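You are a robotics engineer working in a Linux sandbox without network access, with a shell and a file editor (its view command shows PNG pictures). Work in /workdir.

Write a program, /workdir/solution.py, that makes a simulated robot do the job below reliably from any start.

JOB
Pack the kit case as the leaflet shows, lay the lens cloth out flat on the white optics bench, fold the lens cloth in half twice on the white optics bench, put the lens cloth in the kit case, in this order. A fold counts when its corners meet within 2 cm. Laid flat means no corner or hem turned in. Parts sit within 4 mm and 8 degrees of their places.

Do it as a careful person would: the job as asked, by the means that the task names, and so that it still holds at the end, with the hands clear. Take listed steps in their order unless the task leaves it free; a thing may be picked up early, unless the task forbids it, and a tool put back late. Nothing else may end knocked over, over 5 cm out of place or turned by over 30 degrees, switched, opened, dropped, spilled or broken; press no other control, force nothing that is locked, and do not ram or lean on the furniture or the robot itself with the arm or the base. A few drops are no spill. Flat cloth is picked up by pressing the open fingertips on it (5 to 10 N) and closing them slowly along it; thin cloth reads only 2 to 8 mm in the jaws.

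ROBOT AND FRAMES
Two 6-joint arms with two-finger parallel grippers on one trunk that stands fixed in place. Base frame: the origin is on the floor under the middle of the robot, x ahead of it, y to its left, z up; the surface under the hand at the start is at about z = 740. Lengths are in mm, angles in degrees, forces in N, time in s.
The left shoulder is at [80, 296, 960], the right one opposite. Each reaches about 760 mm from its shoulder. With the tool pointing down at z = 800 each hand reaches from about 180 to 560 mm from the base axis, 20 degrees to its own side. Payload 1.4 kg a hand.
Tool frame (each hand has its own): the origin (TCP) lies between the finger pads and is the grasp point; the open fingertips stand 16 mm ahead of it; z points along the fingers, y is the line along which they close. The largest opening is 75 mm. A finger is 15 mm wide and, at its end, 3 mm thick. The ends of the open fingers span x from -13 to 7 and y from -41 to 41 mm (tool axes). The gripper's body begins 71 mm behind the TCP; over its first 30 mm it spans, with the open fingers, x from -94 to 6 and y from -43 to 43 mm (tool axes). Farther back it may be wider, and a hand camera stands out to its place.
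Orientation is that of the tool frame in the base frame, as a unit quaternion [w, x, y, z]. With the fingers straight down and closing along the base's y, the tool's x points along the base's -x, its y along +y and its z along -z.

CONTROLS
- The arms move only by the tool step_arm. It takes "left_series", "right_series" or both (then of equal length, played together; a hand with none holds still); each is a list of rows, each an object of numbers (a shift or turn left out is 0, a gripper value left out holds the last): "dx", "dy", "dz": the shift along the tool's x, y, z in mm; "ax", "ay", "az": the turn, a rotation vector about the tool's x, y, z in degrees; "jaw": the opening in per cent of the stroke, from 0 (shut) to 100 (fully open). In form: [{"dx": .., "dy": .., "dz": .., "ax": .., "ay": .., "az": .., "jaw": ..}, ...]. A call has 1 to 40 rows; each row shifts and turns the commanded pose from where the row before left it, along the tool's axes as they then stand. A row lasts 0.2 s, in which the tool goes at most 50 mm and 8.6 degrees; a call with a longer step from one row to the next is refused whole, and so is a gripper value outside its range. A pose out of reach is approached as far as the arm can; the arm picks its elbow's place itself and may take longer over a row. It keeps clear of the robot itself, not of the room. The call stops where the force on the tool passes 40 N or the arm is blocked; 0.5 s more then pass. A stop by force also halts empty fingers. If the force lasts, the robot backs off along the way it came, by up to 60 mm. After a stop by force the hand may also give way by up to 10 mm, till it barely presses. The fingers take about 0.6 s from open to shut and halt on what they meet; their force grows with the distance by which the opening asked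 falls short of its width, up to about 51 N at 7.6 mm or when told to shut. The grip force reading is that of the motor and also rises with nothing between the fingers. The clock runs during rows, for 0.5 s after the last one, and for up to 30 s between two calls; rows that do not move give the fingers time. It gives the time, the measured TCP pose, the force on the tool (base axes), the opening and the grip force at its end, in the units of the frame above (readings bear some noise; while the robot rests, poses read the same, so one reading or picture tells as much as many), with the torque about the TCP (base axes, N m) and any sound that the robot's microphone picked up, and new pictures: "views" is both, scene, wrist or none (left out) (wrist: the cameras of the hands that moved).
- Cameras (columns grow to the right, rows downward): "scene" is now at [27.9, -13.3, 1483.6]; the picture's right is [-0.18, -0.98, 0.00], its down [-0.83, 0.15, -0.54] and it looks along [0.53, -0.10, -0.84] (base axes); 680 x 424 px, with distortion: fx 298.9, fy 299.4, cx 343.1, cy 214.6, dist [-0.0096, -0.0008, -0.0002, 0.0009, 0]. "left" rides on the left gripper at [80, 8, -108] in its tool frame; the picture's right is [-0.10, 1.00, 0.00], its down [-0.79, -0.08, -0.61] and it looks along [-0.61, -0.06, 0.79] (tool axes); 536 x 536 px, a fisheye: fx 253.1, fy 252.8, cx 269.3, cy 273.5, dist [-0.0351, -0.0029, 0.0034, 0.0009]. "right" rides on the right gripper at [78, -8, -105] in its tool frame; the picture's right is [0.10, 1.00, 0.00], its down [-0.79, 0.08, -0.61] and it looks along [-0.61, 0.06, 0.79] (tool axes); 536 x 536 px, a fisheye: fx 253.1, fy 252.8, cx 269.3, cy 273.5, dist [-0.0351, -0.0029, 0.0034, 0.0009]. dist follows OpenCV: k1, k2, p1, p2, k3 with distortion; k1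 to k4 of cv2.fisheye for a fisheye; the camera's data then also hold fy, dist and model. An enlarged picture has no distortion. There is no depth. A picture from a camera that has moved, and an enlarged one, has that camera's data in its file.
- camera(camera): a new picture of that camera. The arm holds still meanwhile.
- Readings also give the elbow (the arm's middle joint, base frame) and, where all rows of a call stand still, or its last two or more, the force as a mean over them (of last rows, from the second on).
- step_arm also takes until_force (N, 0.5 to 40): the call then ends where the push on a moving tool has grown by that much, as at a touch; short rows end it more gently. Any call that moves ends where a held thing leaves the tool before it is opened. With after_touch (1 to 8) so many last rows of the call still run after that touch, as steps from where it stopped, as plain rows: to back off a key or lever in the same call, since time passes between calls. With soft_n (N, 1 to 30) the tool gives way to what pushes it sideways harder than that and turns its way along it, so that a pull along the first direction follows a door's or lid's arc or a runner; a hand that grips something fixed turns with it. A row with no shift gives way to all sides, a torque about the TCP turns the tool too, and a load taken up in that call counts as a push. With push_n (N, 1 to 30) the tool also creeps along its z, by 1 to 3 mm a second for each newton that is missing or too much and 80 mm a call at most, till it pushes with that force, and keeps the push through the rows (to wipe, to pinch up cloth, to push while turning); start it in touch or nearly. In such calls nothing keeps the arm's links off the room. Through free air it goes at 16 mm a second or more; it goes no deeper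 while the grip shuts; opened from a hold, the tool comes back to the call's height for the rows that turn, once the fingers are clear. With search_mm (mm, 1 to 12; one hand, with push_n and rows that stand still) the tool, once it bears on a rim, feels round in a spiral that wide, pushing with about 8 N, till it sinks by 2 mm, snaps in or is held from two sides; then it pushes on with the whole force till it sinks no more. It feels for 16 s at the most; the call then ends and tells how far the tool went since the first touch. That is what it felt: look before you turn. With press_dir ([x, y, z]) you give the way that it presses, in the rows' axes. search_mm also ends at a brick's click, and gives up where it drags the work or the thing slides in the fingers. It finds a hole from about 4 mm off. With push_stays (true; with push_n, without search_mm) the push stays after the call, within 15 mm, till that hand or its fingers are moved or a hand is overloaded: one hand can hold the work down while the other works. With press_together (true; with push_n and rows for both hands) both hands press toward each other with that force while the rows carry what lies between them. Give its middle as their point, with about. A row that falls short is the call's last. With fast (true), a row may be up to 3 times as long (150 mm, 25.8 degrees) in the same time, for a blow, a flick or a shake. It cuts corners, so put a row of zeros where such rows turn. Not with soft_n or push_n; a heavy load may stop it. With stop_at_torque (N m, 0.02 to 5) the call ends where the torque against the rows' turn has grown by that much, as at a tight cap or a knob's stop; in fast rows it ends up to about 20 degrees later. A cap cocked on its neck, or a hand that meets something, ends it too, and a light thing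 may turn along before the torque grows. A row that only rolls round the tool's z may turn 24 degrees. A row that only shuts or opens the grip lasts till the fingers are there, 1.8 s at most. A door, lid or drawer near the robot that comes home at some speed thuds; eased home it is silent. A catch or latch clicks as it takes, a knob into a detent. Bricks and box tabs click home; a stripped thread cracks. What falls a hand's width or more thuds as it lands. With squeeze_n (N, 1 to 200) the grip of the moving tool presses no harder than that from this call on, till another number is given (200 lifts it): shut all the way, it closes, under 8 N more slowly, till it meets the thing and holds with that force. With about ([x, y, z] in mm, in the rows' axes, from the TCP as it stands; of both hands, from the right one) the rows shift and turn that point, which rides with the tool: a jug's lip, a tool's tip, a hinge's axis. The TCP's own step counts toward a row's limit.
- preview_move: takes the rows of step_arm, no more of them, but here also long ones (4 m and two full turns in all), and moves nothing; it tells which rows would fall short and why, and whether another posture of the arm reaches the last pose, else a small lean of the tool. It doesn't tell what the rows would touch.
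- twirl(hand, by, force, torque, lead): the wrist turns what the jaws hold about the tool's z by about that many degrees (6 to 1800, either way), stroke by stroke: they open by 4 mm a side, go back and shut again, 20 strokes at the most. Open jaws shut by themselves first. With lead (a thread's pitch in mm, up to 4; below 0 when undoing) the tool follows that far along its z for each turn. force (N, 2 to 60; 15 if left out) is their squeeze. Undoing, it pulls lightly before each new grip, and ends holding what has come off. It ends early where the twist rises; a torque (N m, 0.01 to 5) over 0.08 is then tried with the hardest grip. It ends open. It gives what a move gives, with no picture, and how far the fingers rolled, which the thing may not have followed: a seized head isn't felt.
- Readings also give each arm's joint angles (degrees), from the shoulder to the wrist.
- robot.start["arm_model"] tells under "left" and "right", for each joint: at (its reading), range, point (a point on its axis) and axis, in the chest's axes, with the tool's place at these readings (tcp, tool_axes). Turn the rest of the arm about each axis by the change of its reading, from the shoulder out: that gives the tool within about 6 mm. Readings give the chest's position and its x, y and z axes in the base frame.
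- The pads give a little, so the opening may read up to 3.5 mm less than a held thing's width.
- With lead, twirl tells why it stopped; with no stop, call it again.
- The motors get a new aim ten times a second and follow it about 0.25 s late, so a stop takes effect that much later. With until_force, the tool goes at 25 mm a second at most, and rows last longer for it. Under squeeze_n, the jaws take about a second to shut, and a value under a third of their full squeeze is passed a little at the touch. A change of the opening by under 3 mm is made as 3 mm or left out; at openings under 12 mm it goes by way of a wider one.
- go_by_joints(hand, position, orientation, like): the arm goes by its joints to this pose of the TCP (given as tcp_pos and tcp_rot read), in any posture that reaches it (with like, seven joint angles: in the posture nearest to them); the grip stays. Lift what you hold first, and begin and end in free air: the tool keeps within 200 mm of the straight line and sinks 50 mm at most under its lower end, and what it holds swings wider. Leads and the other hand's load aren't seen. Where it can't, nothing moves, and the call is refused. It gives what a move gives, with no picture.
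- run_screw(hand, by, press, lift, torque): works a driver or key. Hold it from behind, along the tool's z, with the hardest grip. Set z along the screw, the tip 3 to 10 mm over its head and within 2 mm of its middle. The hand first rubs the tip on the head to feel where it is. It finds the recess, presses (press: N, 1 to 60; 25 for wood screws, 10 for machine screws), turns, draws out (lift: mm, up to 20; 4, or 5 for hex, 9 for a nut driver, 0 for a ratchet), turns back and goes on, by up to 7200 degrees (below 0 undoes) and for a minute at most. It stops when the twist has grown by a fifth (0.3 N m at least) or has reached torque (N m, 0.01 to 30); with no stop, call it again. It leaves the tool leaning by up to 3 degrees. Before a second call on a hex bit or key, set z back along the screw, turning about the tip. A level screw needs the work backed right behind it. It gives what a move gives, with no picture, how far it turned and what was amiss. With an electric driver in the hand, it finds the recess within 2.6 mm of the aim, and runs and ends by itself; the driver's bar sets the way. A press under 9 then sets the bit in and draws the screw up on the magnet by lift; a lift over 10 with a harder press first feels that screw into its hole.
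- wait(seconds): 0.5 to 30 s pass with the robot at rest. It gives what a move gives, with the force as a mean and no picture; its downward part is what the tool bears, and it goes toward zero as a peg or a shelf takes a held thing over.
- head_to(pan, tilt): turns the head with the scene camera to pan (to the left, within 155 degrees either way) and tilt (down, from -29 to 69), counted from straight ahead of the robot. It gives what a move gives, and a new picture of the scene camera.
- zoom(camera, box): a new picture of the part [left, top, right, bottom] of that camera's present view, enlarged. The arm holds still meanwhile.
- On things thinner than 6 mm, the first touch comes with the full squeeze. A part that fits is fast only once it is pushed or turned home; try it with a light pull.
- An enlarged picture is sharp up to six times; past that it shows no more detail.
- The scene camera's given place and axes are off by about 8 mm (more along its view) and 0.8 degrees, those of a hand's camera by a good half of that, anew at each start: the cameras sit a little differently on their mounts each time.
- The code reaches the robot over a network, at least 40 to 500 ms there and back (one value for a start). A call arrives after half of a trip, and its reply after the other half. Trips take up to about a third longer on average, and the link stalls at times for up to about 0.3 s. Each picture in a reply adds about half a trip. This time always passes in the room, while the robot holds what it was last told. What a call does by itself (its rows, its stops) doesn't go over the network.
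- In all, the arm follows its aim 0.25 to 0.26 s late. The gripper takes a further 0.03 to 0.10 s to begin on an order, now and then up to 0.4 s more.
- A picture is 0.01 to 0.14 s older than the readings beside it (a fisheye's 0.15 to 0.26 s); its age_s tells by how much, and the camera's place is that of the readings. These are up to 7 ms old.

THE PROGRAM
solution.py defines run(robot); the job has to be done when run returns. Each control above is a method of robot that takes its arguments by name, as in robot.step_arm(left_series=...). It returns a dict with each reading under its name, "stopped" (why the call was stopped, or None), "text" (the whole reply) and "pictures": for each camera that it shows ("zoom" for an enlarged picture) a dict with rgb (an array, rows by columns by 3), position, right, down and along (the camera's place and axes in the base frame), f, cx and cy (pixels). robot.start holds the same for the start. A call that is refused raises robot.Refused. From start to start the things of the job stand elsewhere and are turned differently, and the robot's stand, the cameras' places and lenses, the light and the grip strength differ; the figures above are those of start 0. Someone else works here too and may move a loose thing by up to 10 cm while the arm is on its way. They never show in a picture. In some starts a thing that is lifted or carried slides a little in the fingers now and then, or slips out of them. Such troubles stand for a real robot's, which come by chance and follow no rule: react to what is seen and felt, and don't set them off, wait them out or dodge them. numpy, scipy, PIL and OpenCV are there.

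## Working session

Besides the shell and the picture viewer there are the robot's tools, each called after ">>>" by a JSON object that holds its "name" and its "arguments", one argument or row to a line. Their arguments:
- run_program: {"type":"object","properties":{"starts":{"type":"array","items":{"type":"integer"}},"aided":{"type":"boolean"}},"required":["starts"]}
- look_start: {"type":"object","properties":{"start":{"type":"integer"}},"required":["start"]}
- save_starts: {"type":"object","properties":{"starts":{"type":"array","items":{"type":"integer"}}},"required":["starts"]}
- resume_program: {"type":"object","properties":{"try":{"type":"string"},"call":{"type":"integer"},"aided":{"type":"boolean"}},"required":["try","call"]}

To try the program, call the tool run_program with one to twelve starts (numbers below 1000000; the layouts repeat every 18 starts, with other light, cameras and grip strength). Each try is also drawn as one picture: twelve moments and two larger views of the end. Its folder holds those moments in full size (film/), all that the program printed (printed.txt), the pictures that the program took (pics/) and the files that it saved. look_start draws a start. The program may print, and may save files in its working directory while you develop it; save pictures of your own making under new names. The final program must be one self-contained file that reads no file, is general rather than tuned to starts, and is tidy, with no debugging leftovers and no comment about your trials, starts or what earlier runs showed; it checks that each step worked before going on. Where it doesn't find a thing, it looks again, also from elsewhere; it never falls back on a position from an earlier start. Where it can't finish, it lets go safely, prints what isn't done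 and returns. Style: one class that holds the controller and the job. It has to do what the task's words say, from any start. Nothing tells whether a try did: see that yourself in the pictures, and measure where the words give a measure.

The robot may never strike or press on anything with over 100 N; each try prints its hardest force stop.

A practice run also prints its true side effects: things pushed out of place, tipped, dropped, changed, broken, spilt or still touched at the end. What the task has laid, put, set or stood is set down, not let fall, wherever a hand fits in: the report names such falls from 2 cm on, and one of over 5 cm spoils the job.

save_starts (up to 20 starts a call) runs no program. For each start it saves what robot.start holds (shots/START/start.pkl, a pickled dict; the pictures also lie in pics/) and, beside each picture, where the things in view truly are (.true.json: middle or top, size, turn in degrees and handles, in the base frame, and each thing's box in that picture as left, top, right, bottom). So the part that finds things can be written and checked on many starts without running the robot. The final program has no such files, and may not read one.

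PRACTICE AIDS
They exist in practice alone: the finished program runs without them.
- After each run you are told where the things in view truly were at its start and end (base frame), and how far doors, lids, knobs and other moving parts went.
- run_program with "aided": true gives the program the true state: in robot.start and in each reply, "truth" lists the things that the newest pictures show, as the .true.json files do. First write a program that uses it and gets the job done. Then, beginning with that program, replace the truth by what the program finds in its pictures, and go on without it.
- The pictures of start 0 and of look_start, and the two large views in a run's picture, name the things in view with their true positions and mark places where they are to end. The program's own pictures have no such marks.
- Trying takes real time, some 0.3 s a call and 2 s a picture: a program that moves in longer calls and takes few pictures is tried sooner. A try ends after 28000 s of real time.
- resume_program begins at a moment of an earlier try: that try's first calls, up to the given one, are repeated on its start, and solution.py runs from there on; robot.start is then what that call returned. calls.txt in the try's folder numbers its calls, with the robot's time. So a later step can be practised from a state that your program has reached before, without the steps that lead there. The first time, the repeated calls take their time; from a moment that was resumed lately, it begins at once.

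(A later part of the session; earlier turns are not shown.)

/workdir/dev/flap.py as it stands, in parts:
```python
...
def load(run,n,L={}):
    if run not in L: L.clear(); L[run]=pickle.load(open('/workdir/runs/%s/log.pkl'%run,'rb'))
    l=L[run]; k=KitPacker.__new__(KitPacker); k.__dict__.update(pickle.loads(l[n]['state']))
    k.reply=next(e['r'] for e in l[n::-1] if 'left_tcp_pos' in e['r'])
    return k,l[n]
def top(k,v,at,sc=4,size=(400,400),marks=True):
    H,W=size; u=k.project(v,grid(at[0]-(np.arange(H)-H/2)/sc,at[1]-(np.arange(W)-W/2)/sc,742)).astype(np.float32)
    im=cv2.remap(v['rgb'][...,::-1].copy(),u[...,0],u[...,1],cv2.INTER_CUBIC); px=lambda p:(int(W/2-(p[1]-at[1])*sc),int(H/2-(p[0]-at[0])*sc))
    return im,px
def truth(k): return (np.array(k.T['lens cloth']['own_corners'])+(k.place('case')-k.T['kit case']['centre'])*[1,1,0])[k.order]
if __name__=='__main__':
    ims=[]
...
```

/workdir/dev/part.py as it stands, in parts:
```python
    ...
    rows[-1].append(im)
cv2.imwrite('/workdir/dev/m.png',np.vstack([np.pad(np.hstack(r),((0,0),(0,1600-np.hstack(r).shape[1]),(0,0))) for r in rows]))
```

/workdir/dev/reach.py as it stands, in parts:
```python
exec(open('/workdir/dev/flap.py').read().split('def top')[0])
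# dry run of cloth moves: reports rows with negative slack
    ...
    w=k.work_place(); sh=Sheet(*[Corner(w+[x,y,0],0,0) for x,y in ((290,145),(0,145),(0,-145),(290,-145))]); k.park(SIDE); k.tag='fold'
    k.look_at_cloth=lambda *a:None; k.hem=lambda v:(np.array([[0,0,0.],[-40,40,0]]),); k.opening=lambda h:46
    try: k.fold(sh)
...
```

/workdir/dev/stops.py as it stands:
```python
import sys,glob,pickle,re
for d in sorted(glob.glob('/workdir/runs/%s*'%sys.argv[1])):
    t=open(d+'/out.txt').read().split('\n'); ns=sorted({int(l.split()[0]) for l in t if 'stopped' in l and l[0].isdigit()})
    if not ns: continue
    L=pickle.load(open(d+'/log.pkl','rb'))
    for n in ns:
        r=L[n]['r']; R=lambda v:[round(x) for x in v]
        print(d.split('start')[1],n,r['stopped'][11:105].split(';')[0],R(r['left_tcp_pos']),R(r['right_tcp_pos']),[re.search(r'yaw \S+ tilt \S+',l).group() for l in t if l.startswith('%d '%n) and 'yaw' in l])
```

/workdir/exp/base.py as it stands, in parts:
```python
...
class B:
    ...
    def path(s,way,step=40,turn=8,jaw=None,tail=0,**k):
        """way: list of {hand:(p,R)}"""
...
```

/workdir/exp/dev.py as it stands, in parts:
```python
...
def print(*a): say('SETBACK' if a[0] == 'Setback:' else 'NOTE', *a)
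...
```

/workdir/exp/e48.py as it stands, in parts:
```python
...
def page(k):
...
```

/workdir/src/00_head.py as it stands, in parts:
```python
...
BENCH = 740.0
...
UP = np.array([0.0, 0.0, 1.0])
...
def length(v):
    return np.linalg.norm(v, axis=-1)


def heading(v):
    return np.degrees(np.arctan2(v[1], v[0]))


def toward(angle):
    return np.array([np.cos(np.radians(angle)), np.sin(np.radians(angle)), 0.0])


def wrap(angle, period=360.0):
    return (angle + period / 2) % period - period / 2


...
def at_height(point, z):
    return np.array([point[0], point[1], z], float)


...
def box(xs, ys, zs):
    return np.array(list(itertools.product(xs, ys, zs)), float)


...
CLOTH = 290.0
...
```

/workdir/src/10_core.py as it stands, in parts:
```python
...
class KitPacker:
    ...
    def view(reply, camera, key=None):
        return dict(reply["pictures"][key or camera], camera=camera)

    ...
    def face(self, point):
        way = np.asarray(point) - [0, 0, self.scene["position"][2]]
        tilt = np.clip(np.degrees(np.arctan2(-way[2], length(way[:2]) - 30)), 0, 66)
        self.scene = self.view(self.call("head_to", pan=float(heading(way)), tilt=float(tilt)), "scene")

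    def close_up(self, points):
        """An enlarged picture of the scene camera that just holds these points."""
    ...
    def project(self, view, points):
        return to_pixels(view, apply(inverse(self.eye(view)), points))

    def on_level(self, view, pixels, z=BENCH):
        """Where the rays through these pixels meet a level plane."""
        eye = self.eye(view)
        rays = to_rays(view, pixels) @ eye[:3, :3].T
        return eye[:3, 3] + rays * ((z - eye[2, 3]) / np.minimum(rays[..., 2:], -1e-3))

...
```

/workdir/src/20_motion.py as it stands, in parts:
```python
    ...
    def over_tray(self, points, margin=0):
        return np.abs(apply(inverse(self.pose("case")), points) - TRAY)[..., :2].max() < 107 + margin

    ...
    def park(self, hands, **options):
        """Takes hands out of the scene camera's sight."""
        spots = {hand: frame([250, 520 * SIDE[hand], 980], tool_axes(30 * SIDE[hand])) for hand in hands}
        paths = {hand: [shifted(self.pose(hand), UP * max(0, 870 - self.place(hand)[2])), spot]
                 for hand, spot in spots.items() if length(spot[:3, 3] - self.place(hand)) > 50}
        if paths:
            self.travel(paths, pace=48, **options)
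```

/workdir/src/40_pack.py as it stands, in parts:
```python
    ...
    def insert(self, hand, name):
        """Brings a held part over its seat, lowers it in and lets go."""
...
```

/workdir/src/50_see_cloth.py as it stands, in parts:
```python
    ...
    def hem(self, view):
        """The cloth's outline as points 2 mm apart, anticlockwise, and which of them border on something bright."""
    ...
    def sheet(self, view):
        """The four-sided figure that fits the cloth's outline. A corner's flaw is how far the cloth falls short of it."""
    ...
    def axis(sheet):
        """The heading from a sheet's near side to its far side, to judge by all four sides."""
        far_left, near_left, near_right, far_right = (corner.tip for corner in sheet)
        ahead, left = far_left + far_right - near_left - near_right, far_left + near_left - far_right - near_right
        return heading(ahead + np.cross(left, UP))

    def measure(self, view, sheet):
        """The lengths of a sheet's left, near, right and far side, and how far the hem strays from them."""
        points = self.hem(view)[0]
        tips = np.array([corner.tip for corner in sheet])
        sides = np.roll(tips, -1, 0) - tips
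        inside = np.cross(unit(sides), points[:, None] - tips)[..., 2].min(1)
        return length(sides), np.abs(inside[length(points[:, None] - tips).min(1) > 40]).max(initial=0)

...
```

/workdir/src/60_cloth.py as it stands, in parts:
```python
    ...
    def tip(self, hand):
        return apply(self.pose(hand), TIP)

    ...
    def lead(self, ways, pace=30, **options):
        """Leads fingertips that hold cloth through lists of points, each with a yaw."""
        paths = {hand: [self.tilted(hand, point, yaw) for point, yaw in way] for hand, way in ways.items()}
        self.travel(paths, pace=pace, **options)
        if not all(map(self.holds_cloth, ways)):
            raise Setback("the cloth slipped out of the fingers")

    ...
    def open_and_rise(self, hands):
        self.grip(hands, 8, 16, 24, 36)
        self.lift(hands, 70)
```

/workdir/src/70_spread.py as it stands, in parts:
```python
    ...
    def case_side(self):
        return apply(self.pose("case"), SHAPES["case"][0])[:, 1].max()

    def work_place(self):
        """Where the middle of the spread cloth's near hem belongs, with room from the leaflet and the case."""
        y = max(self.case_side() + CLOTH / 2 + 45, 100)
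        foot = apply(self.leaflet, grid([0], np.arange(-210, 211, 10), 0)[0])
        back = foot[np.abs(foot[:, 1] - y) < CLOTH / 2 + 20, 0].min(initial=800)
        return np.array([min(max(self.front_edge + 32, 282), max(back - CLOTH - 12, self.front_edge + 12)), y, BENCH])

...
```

```bash
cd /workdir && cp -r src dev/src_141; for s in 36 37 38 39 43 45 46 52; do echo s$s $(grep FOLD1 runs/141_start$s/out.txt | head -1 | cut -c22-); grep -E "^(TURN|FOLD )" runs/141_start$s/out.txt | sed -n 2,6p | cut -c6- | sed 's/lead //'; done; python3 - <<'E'
exec(open('/workdir/dev/flap.py').read().split("if __name")[0])
ims=[]
for s,n in ((36,195),(37,263),(38,189),(39,178),(43,217),(45,190),(46,216),(52,247),(38,223),(36,229)):
    k,e=load('141_start%d'%s,n); v=k.view(e['r'],'scene','zoom'); c=truth(k); im,px=top(k,v,k.hem(v)[0].mean(0),1.7,(320,320))
    for i,p in enumerate(c): cv2.circle(im,px(k.on_level(v,k.project(v,p),742)),3,[(255,0,0),(0,255,0),(255,255,0),(255,0,255)][i],-1)
    m=k.measure(v,k.sheet(v)); cv2.putText(im,'%d %s %.0f'%(s,m[0].astype(int),m[1]),(5,20),0,.6,(255,0,0),2); ims.append(im)
cv2.imwrite('/workdir/dev/m.png',np.vstack([np.hstack(ims[i:i+5]) for i in range(0,len(ims),5)]))
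E
```

```text
s36 L [1. 0. 4.] R [-3. 0. 4.] hem-edge 42
181 290 5 | x -58 -56 -4 | y 81 60 0 | z 0 -2 4 | pair 21 max 100
184 290 5 | x -31 -23 -3 | y 26 8 -1 | z 0 0 2 | pair 20 max 40
187 290 5 | x -20 -10 -3 | y 11 -6 -1 | z 5 3 2 | pair 20 max 23
190 290 5 | x -17 -7 -4 | y 7 -10 -1 | z 5 2 2 | pair 20 max 20
195  290 5 | x -17 -7 -4 | y 6 -10 -1 | z 5 2 2 | pair 20 max 20
s37 L [ 2. -4. 3.] R [-3. 13. -3.] hem-edge 34
249 346 5 | x -52 -55 -2 | y 103 87 13 | z 7 3 -3 | pair 17 max 116
252 347 5 | x -31 -27 -2 | y 52 37 12 | z 7 6 -3 | pair 16 max 61
255 349 3 | x -25 -22 -2 | y 43 29 12 | z 9 9 -1 | pair 14 max 51
258 360 -4 | x -16 -12 7 | y 33 18 3 | z 14 13 2 | pair 16 max 40
263  360 -4 | x -17 -12 7 | y 33 18 3 | z 14 13 2 | pair 16 max 40
s38 L [0. 1. 8.] R [-2. 6. 0.] hem-edge 56
175 294 -14 | x -57 -57 -2 | y 94 71 6 | z -1 -4 1 | pair 23 max 110
178 294 -14 | x -32 -25 -1 | y 40 20 5 | z -1 -2 1 | pair 21 max 51
181 295 -15 | x -14 -4 -1 | y 19 0 5 | z 4 2 1 | pair 22 max 24
184 292 -14 | x -7 2 -1 | y 11 -8 5 | z 4 -1 1 | pair 22 max 22
189  291 -14 | x -6 3 0 | y 10 -8 5 | z 4 -1 1 | pair 21 max 21
s39 L [ 1. -4. 2.] R [-2. 5. 9.] hem-edge 32
164 290 -12 | x -56 -52 0 | y 95 82 5 | z 1 -2 8 | pair 14 max 110
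167 291 -12 | x -36 -28 -1 | y 44 31 4 | z -3 -3 9 | pair 15 max 57
170 291 -13 | x -19 -14 2 | y 19 13 1 | z 3 1 5 | pair 8 max 28
173 295 -15 | x -17 -11 3 | y 15 10 -2 | z 12 7 4 | pair 9 max 27
178  295 -15 | x -18 -12 3 | y 15 9 -1 | z 13 8 5 | pair 10 max 27
s43 L [-36. -28. 0.] R [ -7. -22. 3.] hem-edge 63
203 354 9 | x -58 -68 -10 | y 69 95 -22 | z 0 -2 3 | pair 28 max 131
206 355 8 | x -30 -47 -11 | y 21 43 -21 | z 1 0 3 | pair 28 max 73
209 355 8 | x 2 -20 -10 | y -9 9 -22 | z 3 1 4 | pair 28 max 33
212 355 8 | x 13 -8 -11 | y -19 -2 -22 | z 2 3 3 | pair 27 max 27
217  355 8 | x 12 -8 -13 | y -19 -1 -21 | z 3 3 3 | pair 26 max 26
s45 L [ 3. -7. 8.] R [-1. 3. 8.] hem-edge 57
176 293 -8 | x -59 -55 -1 | y 85 71 3 | z 1 0 8 | pair 15 max 103
179 293 -8 | x -35 -27 2 | y 33 21 1 | z 1 0 7 | pair 14 max 49
182 296 -10 | x -24 -15 3 | y 19 7 -1 | z 0 0 3 | pair 15 max 34
185 293 -9 | x -12 -3 3 | y 3 -7 -2 | z 5 2 1 | pair 14 max 16
190  293 -9 | x -12 -3 3 | y 2 -7 -2 | z 5 2 1 | pair 14 max 16
s46 L [ 0. -16. 1.] R [ 0. -14. 2.] hem-edge 57
202 310 -1 | x -71 -60 2 | y 93 99 -13 | z 0 -1 2 | pair 13 max 129
205 310 -1 | x -49 -39 2 | y 48 56 -13 | z 0 -1 2 | pair 13 max 80
208 310 -1 | x -13 -6 3 | y 7 18 -13 | z 6 4 2 | pair 13 max 32
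211 310 -1 | x 0 8 2 | y -6 6 -14 | z 4 3 2 | pair 14 max 21
216  310 -1 | x 0 8 1 | y -7 6 -14 | z 4 3 2 | pair 15 max 21
s52 L [-3. -2. 6.] R [ 5. 9. 13.] hem-edge 43
233 345 -5 | x -58 -57 5 | y 81 61 9 | z 4 -2 13 | pair 21 max 100
236 346 -6 | x -36 -30 6 | y 32 14 6 | z 5 0 13 | pair 20 max 50
239 346 -6 | x -24 -18 5 | y 13 -3 -4 | z 6 3 7 | pair 17 max 34
242 345 -6 | x -16 -10 5 | y 5 -10 -4 | z 7 6 8 | pair 16 max 23
247  345 -6 | x -16 -9 5 | y 5 -11 -4 | z 8 6 8 | pair 18 max 23
```

View /workdir/dev/m.png

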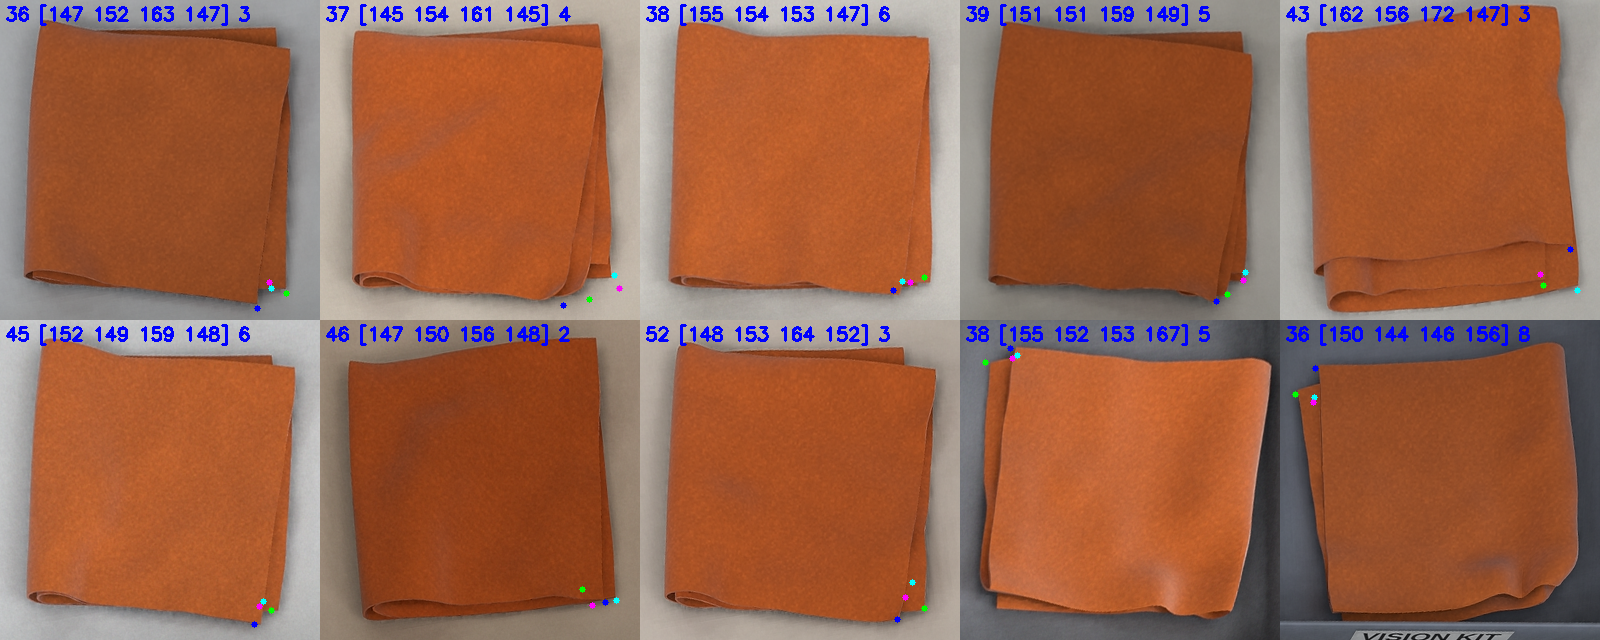

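```bash
cd /workdir; for s in 36 37 38 39 43 45 46 52; do echo s$s $(awk '/NOTE fold [0-9]/{p=1} /FOLD1/{exit} p' runs/141_start$s/out.txt | grep -E "NOTE (fold|land|pinch)" | sed 's/NOTE //; s/yaw [-0-9]* //g; s/tilt /t/g' | tr -s ' '); done; python3 - <<'E'
exec(open('/workdir/dev/flap.py').read().split("if __name")[0])
ims=[]
for s,n in ((37,251),(37,254),(37,257),(39,166),(39,169),(39,172),(52,238),(52,241)):
    k,e=load('141_start%d'%s,n); v=k.view(e['r'],'scene','zoom'); c=truth(k); im,px=top(k,v,c[3]+[40,60,0],1.8,(400,400))
    cv2.putText(im,'%d %d'%(s,n),(5,20),0,.6,(255,0,0),2); ims.append(im)
cv2.imwrite('/workdir/dev/m.png',np.vstack([np.hstack(ims[i:i+4]) for i in range(0,len(ims),4)]))
E
```

```text
s36 fold 167 z [1. 3. 4. 1.] land l [ 0.9 -1. 1.1] r [-0.1 0.4 0.7] pinch 172 l [413 229 741] t1 op 2.2 r [415 -37 742] t0 op 2.2
s37 fold 235 z [10. 1. 1. 1.] land l [ 1.1 -0.3 0.6] r [2.7 0.4 2.7] pinch 240 l [489 236 741] t0 op 2.0 r [495 -23 744] t6 op 2.0
s38 fold 161 z [ 1. 12. 1. 9.] land l [-0.2 -0.6 0.8] r [1.9 0.6 2.9] pinch 166 l [414 221 742] t1 op 2.0 r [448 -41 743] t0 op 2.0
s39 fold 150 z [13. 1. 7. 5.] land l [ 0.1 -1.2 1.1] r [1. 1. 1.7] pinch 155 l [445 233 742] t0 op 2.0 r [449 -30 742] t0 op 2.0
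s43 fold 189 z [6. 1. 8. 2.] land l [ 2.6 -0.2 0.7] r [2. 0.7 3.9] pinch 194 l [493 257 743] t0 op 2.3 r [465 -6 747] t9 op 2.3
s45 fold 162 z [ 2. 10. 7. 2.] land l [-1. 1.8 1.3] r [ 0.9 -1. 1.1] pinch 167 l [409 219 742] t1 op 2.2 r [424 -51 743] t1 op 2.2
s46 fold 186 z [1. 1. 3. 1.] land l [-0.3 -0.7 -0.2] r [-0. 0.6 1.7] pinch 193 l [414 230 741] t1 op 2.3 r [415 -36 742] t0 op 2.1
s52 fold 219 z [ 6. 2. 12. 1.] land l [ 1.2 -1.8 0.7] r [ 1.6 -1.6 1.5] pinch 224 l [441 219 742] t0 op 2.1 r [446 -50 743] t0 op 2.1
```

View /workdir/dev/m.png

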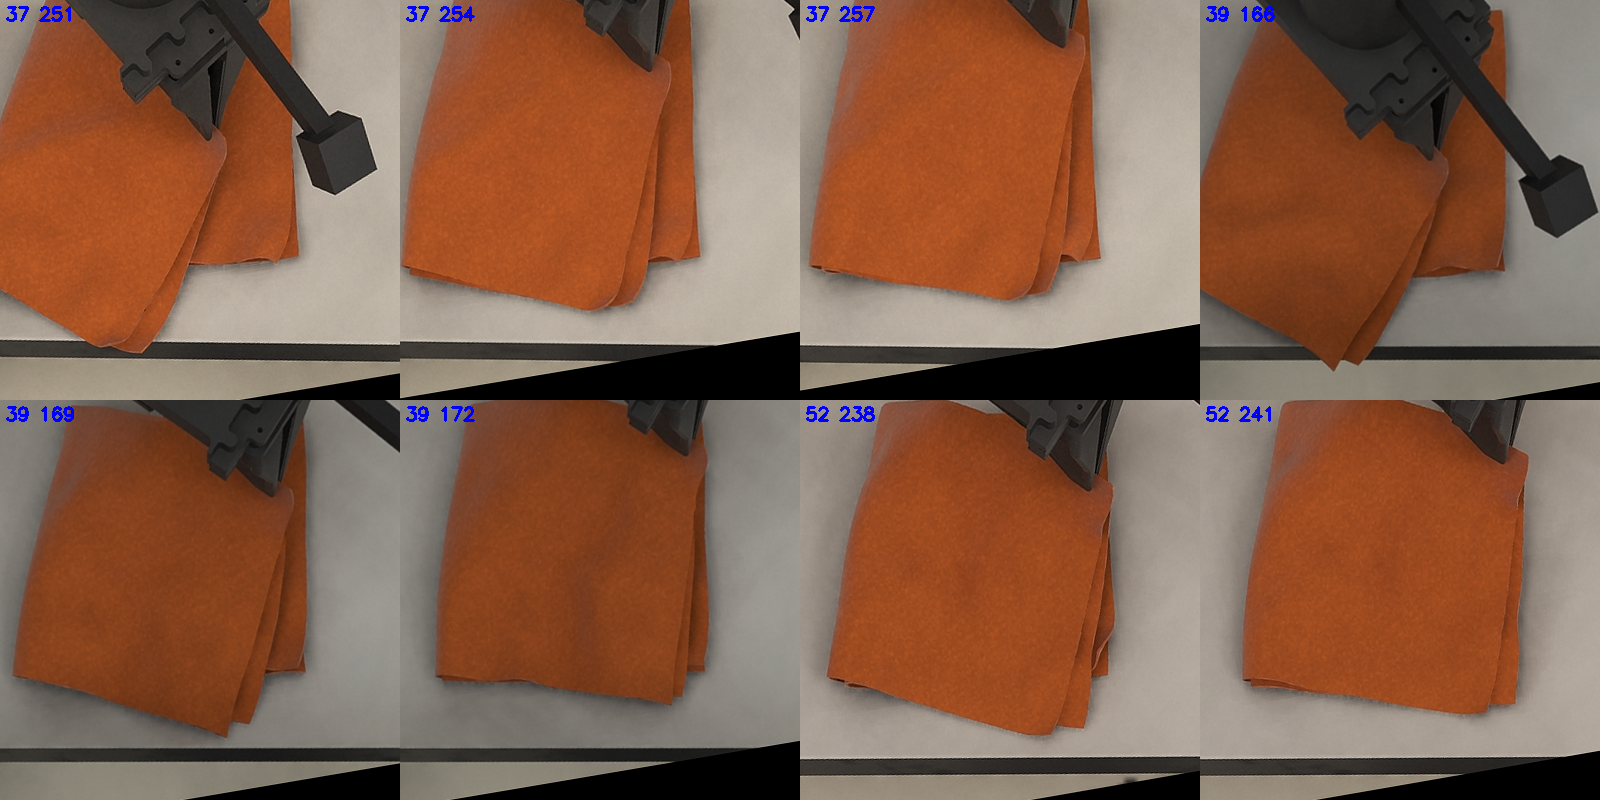

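```bash
cd /workdir; grep -h "^FOLD" runs/129*/out.txt | cut -c1-120 | awk '{print $3,$4,$5,$(NF-2),$NF}' | tr '\n' ';'; echo; for s in 36 37 38 39 45 52; do echo s$s;  grep -E "^(FOLD )" runs/141_start$s/out.txt | sed -n 1,4p | cut -c6- ; done; grep -h "CLOTH 189" runs/141_start43/out.txt; python3 - <<'E'
exec(open('/workdir/dev/flap.py').read().split("if __name")[0])
ims=[]
for s,n in ((43,189),(37,235),(39,150),(52,219)):
    k,e=load('141_start%d'%s,n); v=k.view(e['r'],'scene','zoom'); im,px=top(k,v,k.hem(v)[0].mean(0),1.15,(400,400))
    cv2.putText(im,'%d %s'%(s,np.round([c.flaw for c in k.sheet(v)])),(5,20),0,.6,(255,0,0),2); ims.append(im)
cv2.imwrite('/workdir/dev/m.png',np.hstack(ims))
E
```

```text
[383, 118] t 20 20;pinched [388, 112] 20 20;up [388, 112] 19 19;(0, 240, 22) 20 20;(0, 185, 40) 20 20;(0, 150, 75) 19 19;(0, 80, 85) 19 19;(0, 40, 80) 20 20;(-10, 0, 65) 16 20;(-35, -35, 45) 15 22;(-62, -62, 18) 16 18;[461, -324] t 17 18;
s36
195  290 5 | x -17 -7 -4 | y 6 -10 -1 | z 5 2 2 | pair 20 max 20
203  289 2 | x -16 -6 -3 | y 2 -12 0 | z 6 0 2 | pair 18 max 18
214  422 174 | x -18 -6 -4 | y 5 -11 0 | z 5 1 2 | pair 21 max 21
229  444 -141 | x -17 -5 -2 | y 2 -10 0 | z 5 2 2 | pair 17 max 18
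s37
263  360 -4 | x -17 -12 7 | y 33 18 3 | z 14 13 2 | pair 16 max 40
271  361 -8 | x -14 -11 4 | y 30 17 1 | z 18 15 1 | pair 14 max 39
282  476 137 | x -17 -13 4 | y 32 18 1 | z 16 15 2 | pair 14 max 40
s38
189  291 -14 | x -6 3 0 | y 10 -8 5 | z 4 -1 1 | pair 21 max 21
197  293 -20 | x -5 4 1 | y 7 -9 3 | z 6 -1 1 | pair 20 max 20
208  440 99 | x -6 3 0 | y 8 -7 4 | z 5 -1 1 | pair 18 max 18
223  487 -368 | x -3 4 0 | y -3 -15 2 | z 4 -1 2 | pair 14 max 17
s39
178  295 -15 | x -18 -12 3 | y 15 9 -1 | z 13 8 5 | pair 10 max 27
186  295 -20 | x -17 -11 3 | y 12 11 -1 | z 14 10 5 | pair 7 max 26
197  434 109 | x -19 -14 2 | y 13 10 -1 | z 13 10 4 | pair 7 max 27
207  375 143 | x -83 -57 -35 | y -54 -58 -14 | z 8 3 1 | pair 27 max 100
s45
190  293 -9 | x -12 -3 3 | y 2 -7 -2 | z 5 2 1 | pair 14 max 16
198  295 -14 | x -13 -4 2 | y 0 -7 0 | z 8 0 2 | pair 14 max 16
209  437 95 | x -13 -3 3 | y 4 -6 1 | z 6 1 2 | pair 15 max 17
224  480 -257 | x -5 0 3 | y -2 -6 0 | z 5 3 2 | pair 7 max 9
s52
247  345 -6 | x -16 -9 5 | y 5 -11 -4 | z 8 6 8 | pair 18 max 23
255  344 -10 | x -15 -8 5 | y 0 -10 -5 | z 7 0 3 | pair 14 max 21
265  435 138 | x -109 -147 -56 | y 105 88 17 | z -2 3 -2 | pair 42 max 172
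CLOTH 189 open 0.98 sides [288 290 293 289] z [6 1 8 2] seen [289 293 296 287] 5 [2 2 8 1] x 318..638
```

View /workdir/dev/m.png

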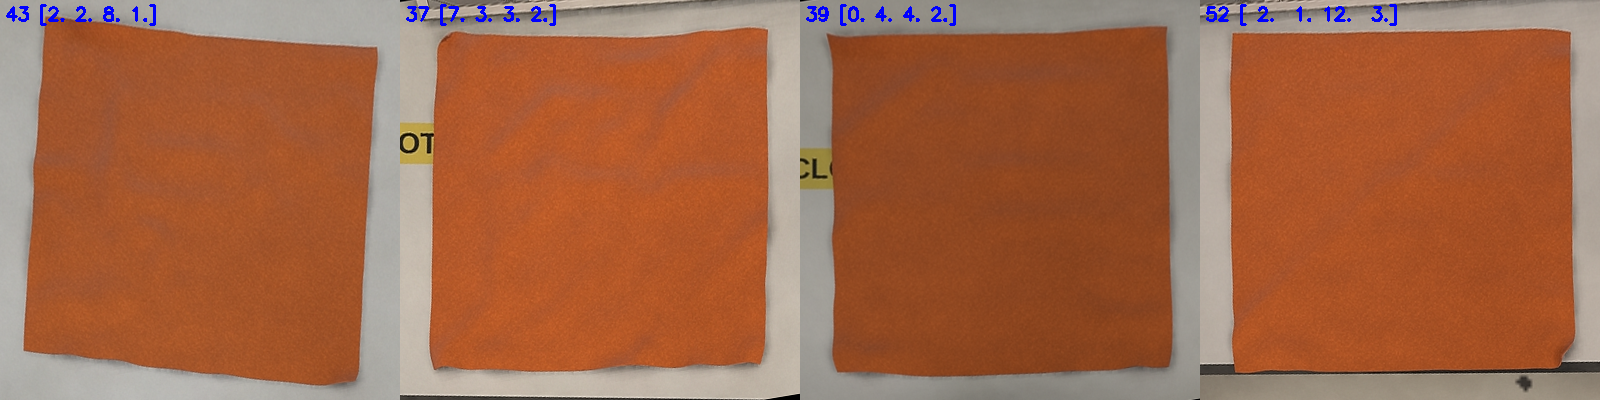

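```bash
cd /workdir && cat > dev/pads.py <<'E'
exec(open('/workdir/dev/flap.py').read().split("if __name")[0])
import os
rows=[]
for d in sorted(sum([glob.glob('/workdir/runs/%s*'%a) for a in sys.argv[1:]],[])):
    run=os.path.basename(d)
    for m in re.finditer(r'^CLOTH (\d+) open 0\.(2[4-9]|3[0-2]).* seen',open(d+'/out.txt').read(),re.M):
        n=int(m.group(1)); k,e=load(run,n)
        if not hasattr(k,'order'): continue
        c=truth(k); mx=length(c[:,None]-c).max()
        if mx>70: continue
        v=k.view(e['r'],'scene','zoom'); P=k.hem(v)[0]; sh=k.sheet(v); mid=np.mean([q.tip for q in sh],0); out=heading(c.mean(0)-mid); out+=wrap(k.axis(sh)+45-out,90)
        ex=lambda a:P[np.argmax(P@toward(out+a))]; sides,stray=k.measure(v,sh); i=np.argmin([abs(wrap(q.out-out)) for q in sh]); sides=np.roll(sides,2-i)
        rows.append((mx,'%s@%d max %.0f | d25 %.0f d35 %.0f | sides %s stray %.0f flaw %.0f root %.1f %s'%(run.replace('start',''),n,mx,length(ex(25)-ex(-25)),length(ex(35)-ex(-35)),sides,stray,sh[i].flaw,cv2.contourArea(P[:,:2].astype(np.float32))**.5,'T'*int(k.over_tray(P,20)))))
for r in sorted(rows): print(r[1])
E
python3 dev/pads.py 12 13 141
```

```text
141_45@224 max 9 | d25 9 d35 12 | sides [158. 155. 157. 150.] stray 6 flaw 6 root 152.5 T
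141_45@198 max 16 | d25 10 d35 11 | sides [152. 148. 158. 148.] stray 6 flaw 8 root 150.5 
141_45@190 max 16 | d25 15 d35 15 | sides [152. 149. 159. 149.] stray 6 flaw 10 root 150.2 
141_46@250 max 16 | d25 6 d35 15 | sides [156. 157. 151. 149.] stray 6 flaw 5 root 151.4 T
141_45@209 max 17 | d25 17 d35 17 | sides [155. 152. 162. 148.] stray 6 flaw 11 root 152.2 
141_38@223 max 17 | d25 18 d35 18 | sides [153. 168. 155. 153.] stray 5 flaw 11 root 153.7 T
126_2@157 max 18 | d25 13 d35 17 | sides [154. 156. 149. 149.] stray 1 flaw 10 root 151.3 
141_36@229 max 18 | d25 20 d35 20 | sides [146. 157. 151. 144.] stray 8 flaw 14 root 150.4 T
141_36@203 max 18 | d25 18 d35 18 | sides [147. 153. 163. 148.] stray 2 flaw 10 root 152.0 
129_2@191 max 18 | d25 21 d35 26 | sides [149. 165. 152. 150.] stray 6 flaw 15 root 153.5 T
141_38@208 max 18 | d25 22 d35 23 | sides [153. 157. 157. 149.] stray 5 flaw 13 root 151.6 
128_2@167 max 19 | d25 18 d35 23 | sides [152. 159. 146. 149.] stray 2 flaw 12 root 150.4 
141_46@224 max 19 | d25 0 d35 0 | sides [148. 147. 156. 151.] stray 2 flaw 0 root 151.7 
141_46@235 max 19 | d25 7 d35 9 | sides [158. 151. 149. 147.] stray 8 flaw 5 root 149.7 
127_12@185 max 20 | d25 20 d35 21 | sides [152. 154. 155. 148.] stray 3 flaw 12 root 151.5 
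141_38@197 max 20 | d25 18 d35 19 | sides [156. 154. 152. 148.] stray 6 flaw 8 root 149.9 
141_36@195 max 20 | d25 19 d35 19 | sides [148. 153. 164. 148.] stray 3 flaw 11 root 151.9 
129_2@168 max 20 | d25 18 d35 23 | sides [148. 161. 149. 149.] stray 2 flaw 12 root 151.0 
141_36@214 max 21 | d25 23 d35 23 | sides [148. 155. 162. 147.] stray 2 flaw 14 root 152.0 
141_38@189 max 21 | d25 20 d35 21 | sides [155. 155. 153. 147.] stray 6 flaw 10 root 150.2 
141_46@216 max 21 | d25 2 d35 2 | sides [148. 150. 157. 148.] stray 2 flaw 2 root 151.7 
141_52@255 max 21 | d25 13 d35 25 | sides [149. 151. 167. 153.] stray 2 flaw 10 root 153.2 
124_12@185 max 23 | d25 23 d35 26 | sides [151. 153. 154. 149.] stray 3 flaw 11 root 150.4 
141_52@247 max 23 | d25 18 d35 22 | sides [149. 153. 165. 152.] stray 3 flaw 10 root 153.1 
141_39@186 max 26 | d25 18 d35 23 | sides [152. 148. 157. 151.] stray 5 flaw 10 root 150.5 
141_43@217 max 26 | d25 2 d35 6 | sides [163. 157. 172. 147.] stray 3 flaw 4 root 158.2 
141_39@197 max 27 | d25 32 d35 32 | sides [148. 150. 177. 152.] stray 3 flaw 16 root 153.8 
141_39@178 max 27 | d25 20 d35 26 | sides [152. 151. 160. 150.] stray 5 flaw 14 root 150.0 
121_0@257 max 28 | d25 19 d35 33 | sides [155. 142. 157. 152.] stray 3 flaw 12 root 150.1 
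141_43@240 max 28 | d25 2 d35 5 | sides [162. 156. 171. 149.] stray 3 flaw 4 root 157.7 
137_2@165 max 32 | d25 4 d35 4 | sides [149. 152. 138. 164.] stray 17 flaw 0 root 157.2 
133_12@188 max 32 | d25 18 d35 21 | sides [153. 166. 154. 150.] stray 3 flaw 13 root 154.7 
130_12@187 max 36 | d25 37 d35 37 | sides [153. 171. 154. 147.] stray 2 flaw 25 root 155.2 
141_37@271 max 39 | d25 24 d35 38 | sides [145. 152. 160. 148.] stray 5 flaw 11 root 151.0 
141_37@263 max 40 | d25 25 d35 29 | sides [145. 154. 161. 146.] stray 4 flaw 12 root 150.7 
141_37@282 max 40 | d25 29 d35 43 | sides [155. 156. 170. 148.] stray 6 flaw 19 root 154.1 
125_0@258 max 41 | d25 34 d35 36 | sides [142. 150. 177. 150.] stray 4 flaw 25 root 152.1 
```

```bash
cd /workdir && cat > /tmp/e.py <<'E'
import sys; sys.path.insert(0,'/workdir/dev'); from ed import *
S('y = max(self.case_side() + CLOTH / 2 + 45, 100)','y = max(self.case_side() + CLOTH / 2 + 45, 20)',
'self.work_place()[1] + 40, self.front_edge','min(self.front_edge - 110, 140), self.front_edge')
M('turn_over','''
    def turn_over(self):
        """The left hand leads its end of the crease round to the other end, so that its half rolls over like a page.

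        The page's loose corner trails behind the hand. It is watched till it overhangs the near hem below it
        no more than it does the right one.
        """
        start, end = self.tip("left"), self.tip("right")
        pivot, half = at_height((start + end) / 2 + [10, -7, 0], BENCH), length(start - end) / 2
        def swing(*way):
            self.lead({"left": [(pivot + (half + out) * toward(angle) + z * UP, angle - 185) for angle, out, z in way]},
                      pace=14, rest=1)
        def near_part():
            points = self.hem(self.close_up(pivot + box((-230, 0), (-200, 60), (0,))))[0]
            return points[points[:, 0] < pivot[0] - 100]
        self.open_and_rise(["right"])
        self.park(["right"])
        self.face(pivot)
        swing(*[(angle, 0, 45) for angle in (101, 117, 133)], *[(angle, 2, 25) for angle in (149, 165, 181, 197)])
        swing((213, 0, 40), (228, -5, 55))
        points, angle = near_part(), 246
        lower = points[points[:, 1] < points[:, 1].min() + 25].min(0)
        for _ in range(5):
            swing((angle, -6, 67))
            near, right, _ = lower - near_part().min(0)
            behind = near - max(right, 0)
            if behind < 7 or angle > 268:
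                break
            angle += np.clip((behind - 4) / 3.6, 1.5, 8)
        swing((angle + 3, -2, 45), (angle + 5, 2, 25))
        self.open_and_rise(["left"])
''')
E
python3 /tmp/e.py; sed -i 's/k.look_at_cloth=lambda \*a:None;/k.close_up=k.face=lambda *a:None;/' dev/reach.py; python3 dev/reach.py 141 36 37 38 49 52; grep -E "^(14[0-3]|18[0-5]|22[2-9]|230) " runs/141_start49/out.txt | cut -c1-110 | grep -E "squee|REACH|stop"; grep -n "def close_up" -A14 src/10_core.py
```

```text
142 t350/781 l [ 242.   237.5 1062.4] yaw -80 tilt 17 F [-1  0 -1] op 2.1  REACH  
142 t350/781 r [ 225.9  -40.9 1060.4] yaw 80 tilt 27 F [1 2 0] op 3.0  REACH  
184 t468/1076 r [413.2  80.5 888.1] yaw -38 tilt 22 F [1 2 1] op 0.0 squee=200   
226 t587/1299 r [443.8  39.6 871.7] yaw -1 tilt 22 F [ 0 -1 -1] op 0.0 squee=200   
229 t595/1312 r [ 514.    32.1 1088.8] yaw 3 tilt 55 F [-6 -3 -4] op 39.9  REACH  
230 t596/1315 r [ 505.1   27.7 1021.3] yaw -11 tilt 48 F [4 1 1] op 39.9   stopped in row 2 (right hand): the 
64:    def close_up(self, points):
65-        """An enlarged picture of the scene camera that just holds these points."""
66-        if not in_picture(self.scene, self.project(self.scene, points), 12).all():
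67-            self.face(np.mean(points, 0))
68-        pixels = self.project(self.scene, points)
69-        size = np.array(self.scene["rgb"].shape[1::-1])
70-        half = size / 2 * np.clip((np.ptp(pixels, axis=0) / size).max(), 1 / 7, 1)
71-        middle = np.clip((pixels.min(0) + pixels.max(0)) / 2, half, size - half)
72-        edges = [int(round(v)) for v in np.r_[middle - half, middle + half]]
73-        return self.view(self.call("zoom", camera="scene", box=edges), "scene", "zoom")
74-
75-    # ------------------------------------------------------------------ the filter
76-
77-    PLAY = np.array([1.0, 1.0, 1.0, 0.25, 0.25, 0.25])
78-Traceback (most recent call last):
  File "/workdir/dev/reach.py", line 24, in <module>
    tray=k.pose('case')@frame(TRAY); goal=np.array([tray[0,3],max(k.case_side()+170,0),BENCH]); k.tag='slide'; k.slide(np.array([k.front_edge+100,w[1]-35,742]),goal,-135)
                                                                                                               ~~~~~~~^^^^^^^^^^^^^^^^^^^^^^^^^^^^^^^^^^^^^^^^^^^^^^^^^^^^
  File "<string>", line 1586, in slide
TypeError: unsupported operand type(s) for +: 'NoneType' and 'float'
```

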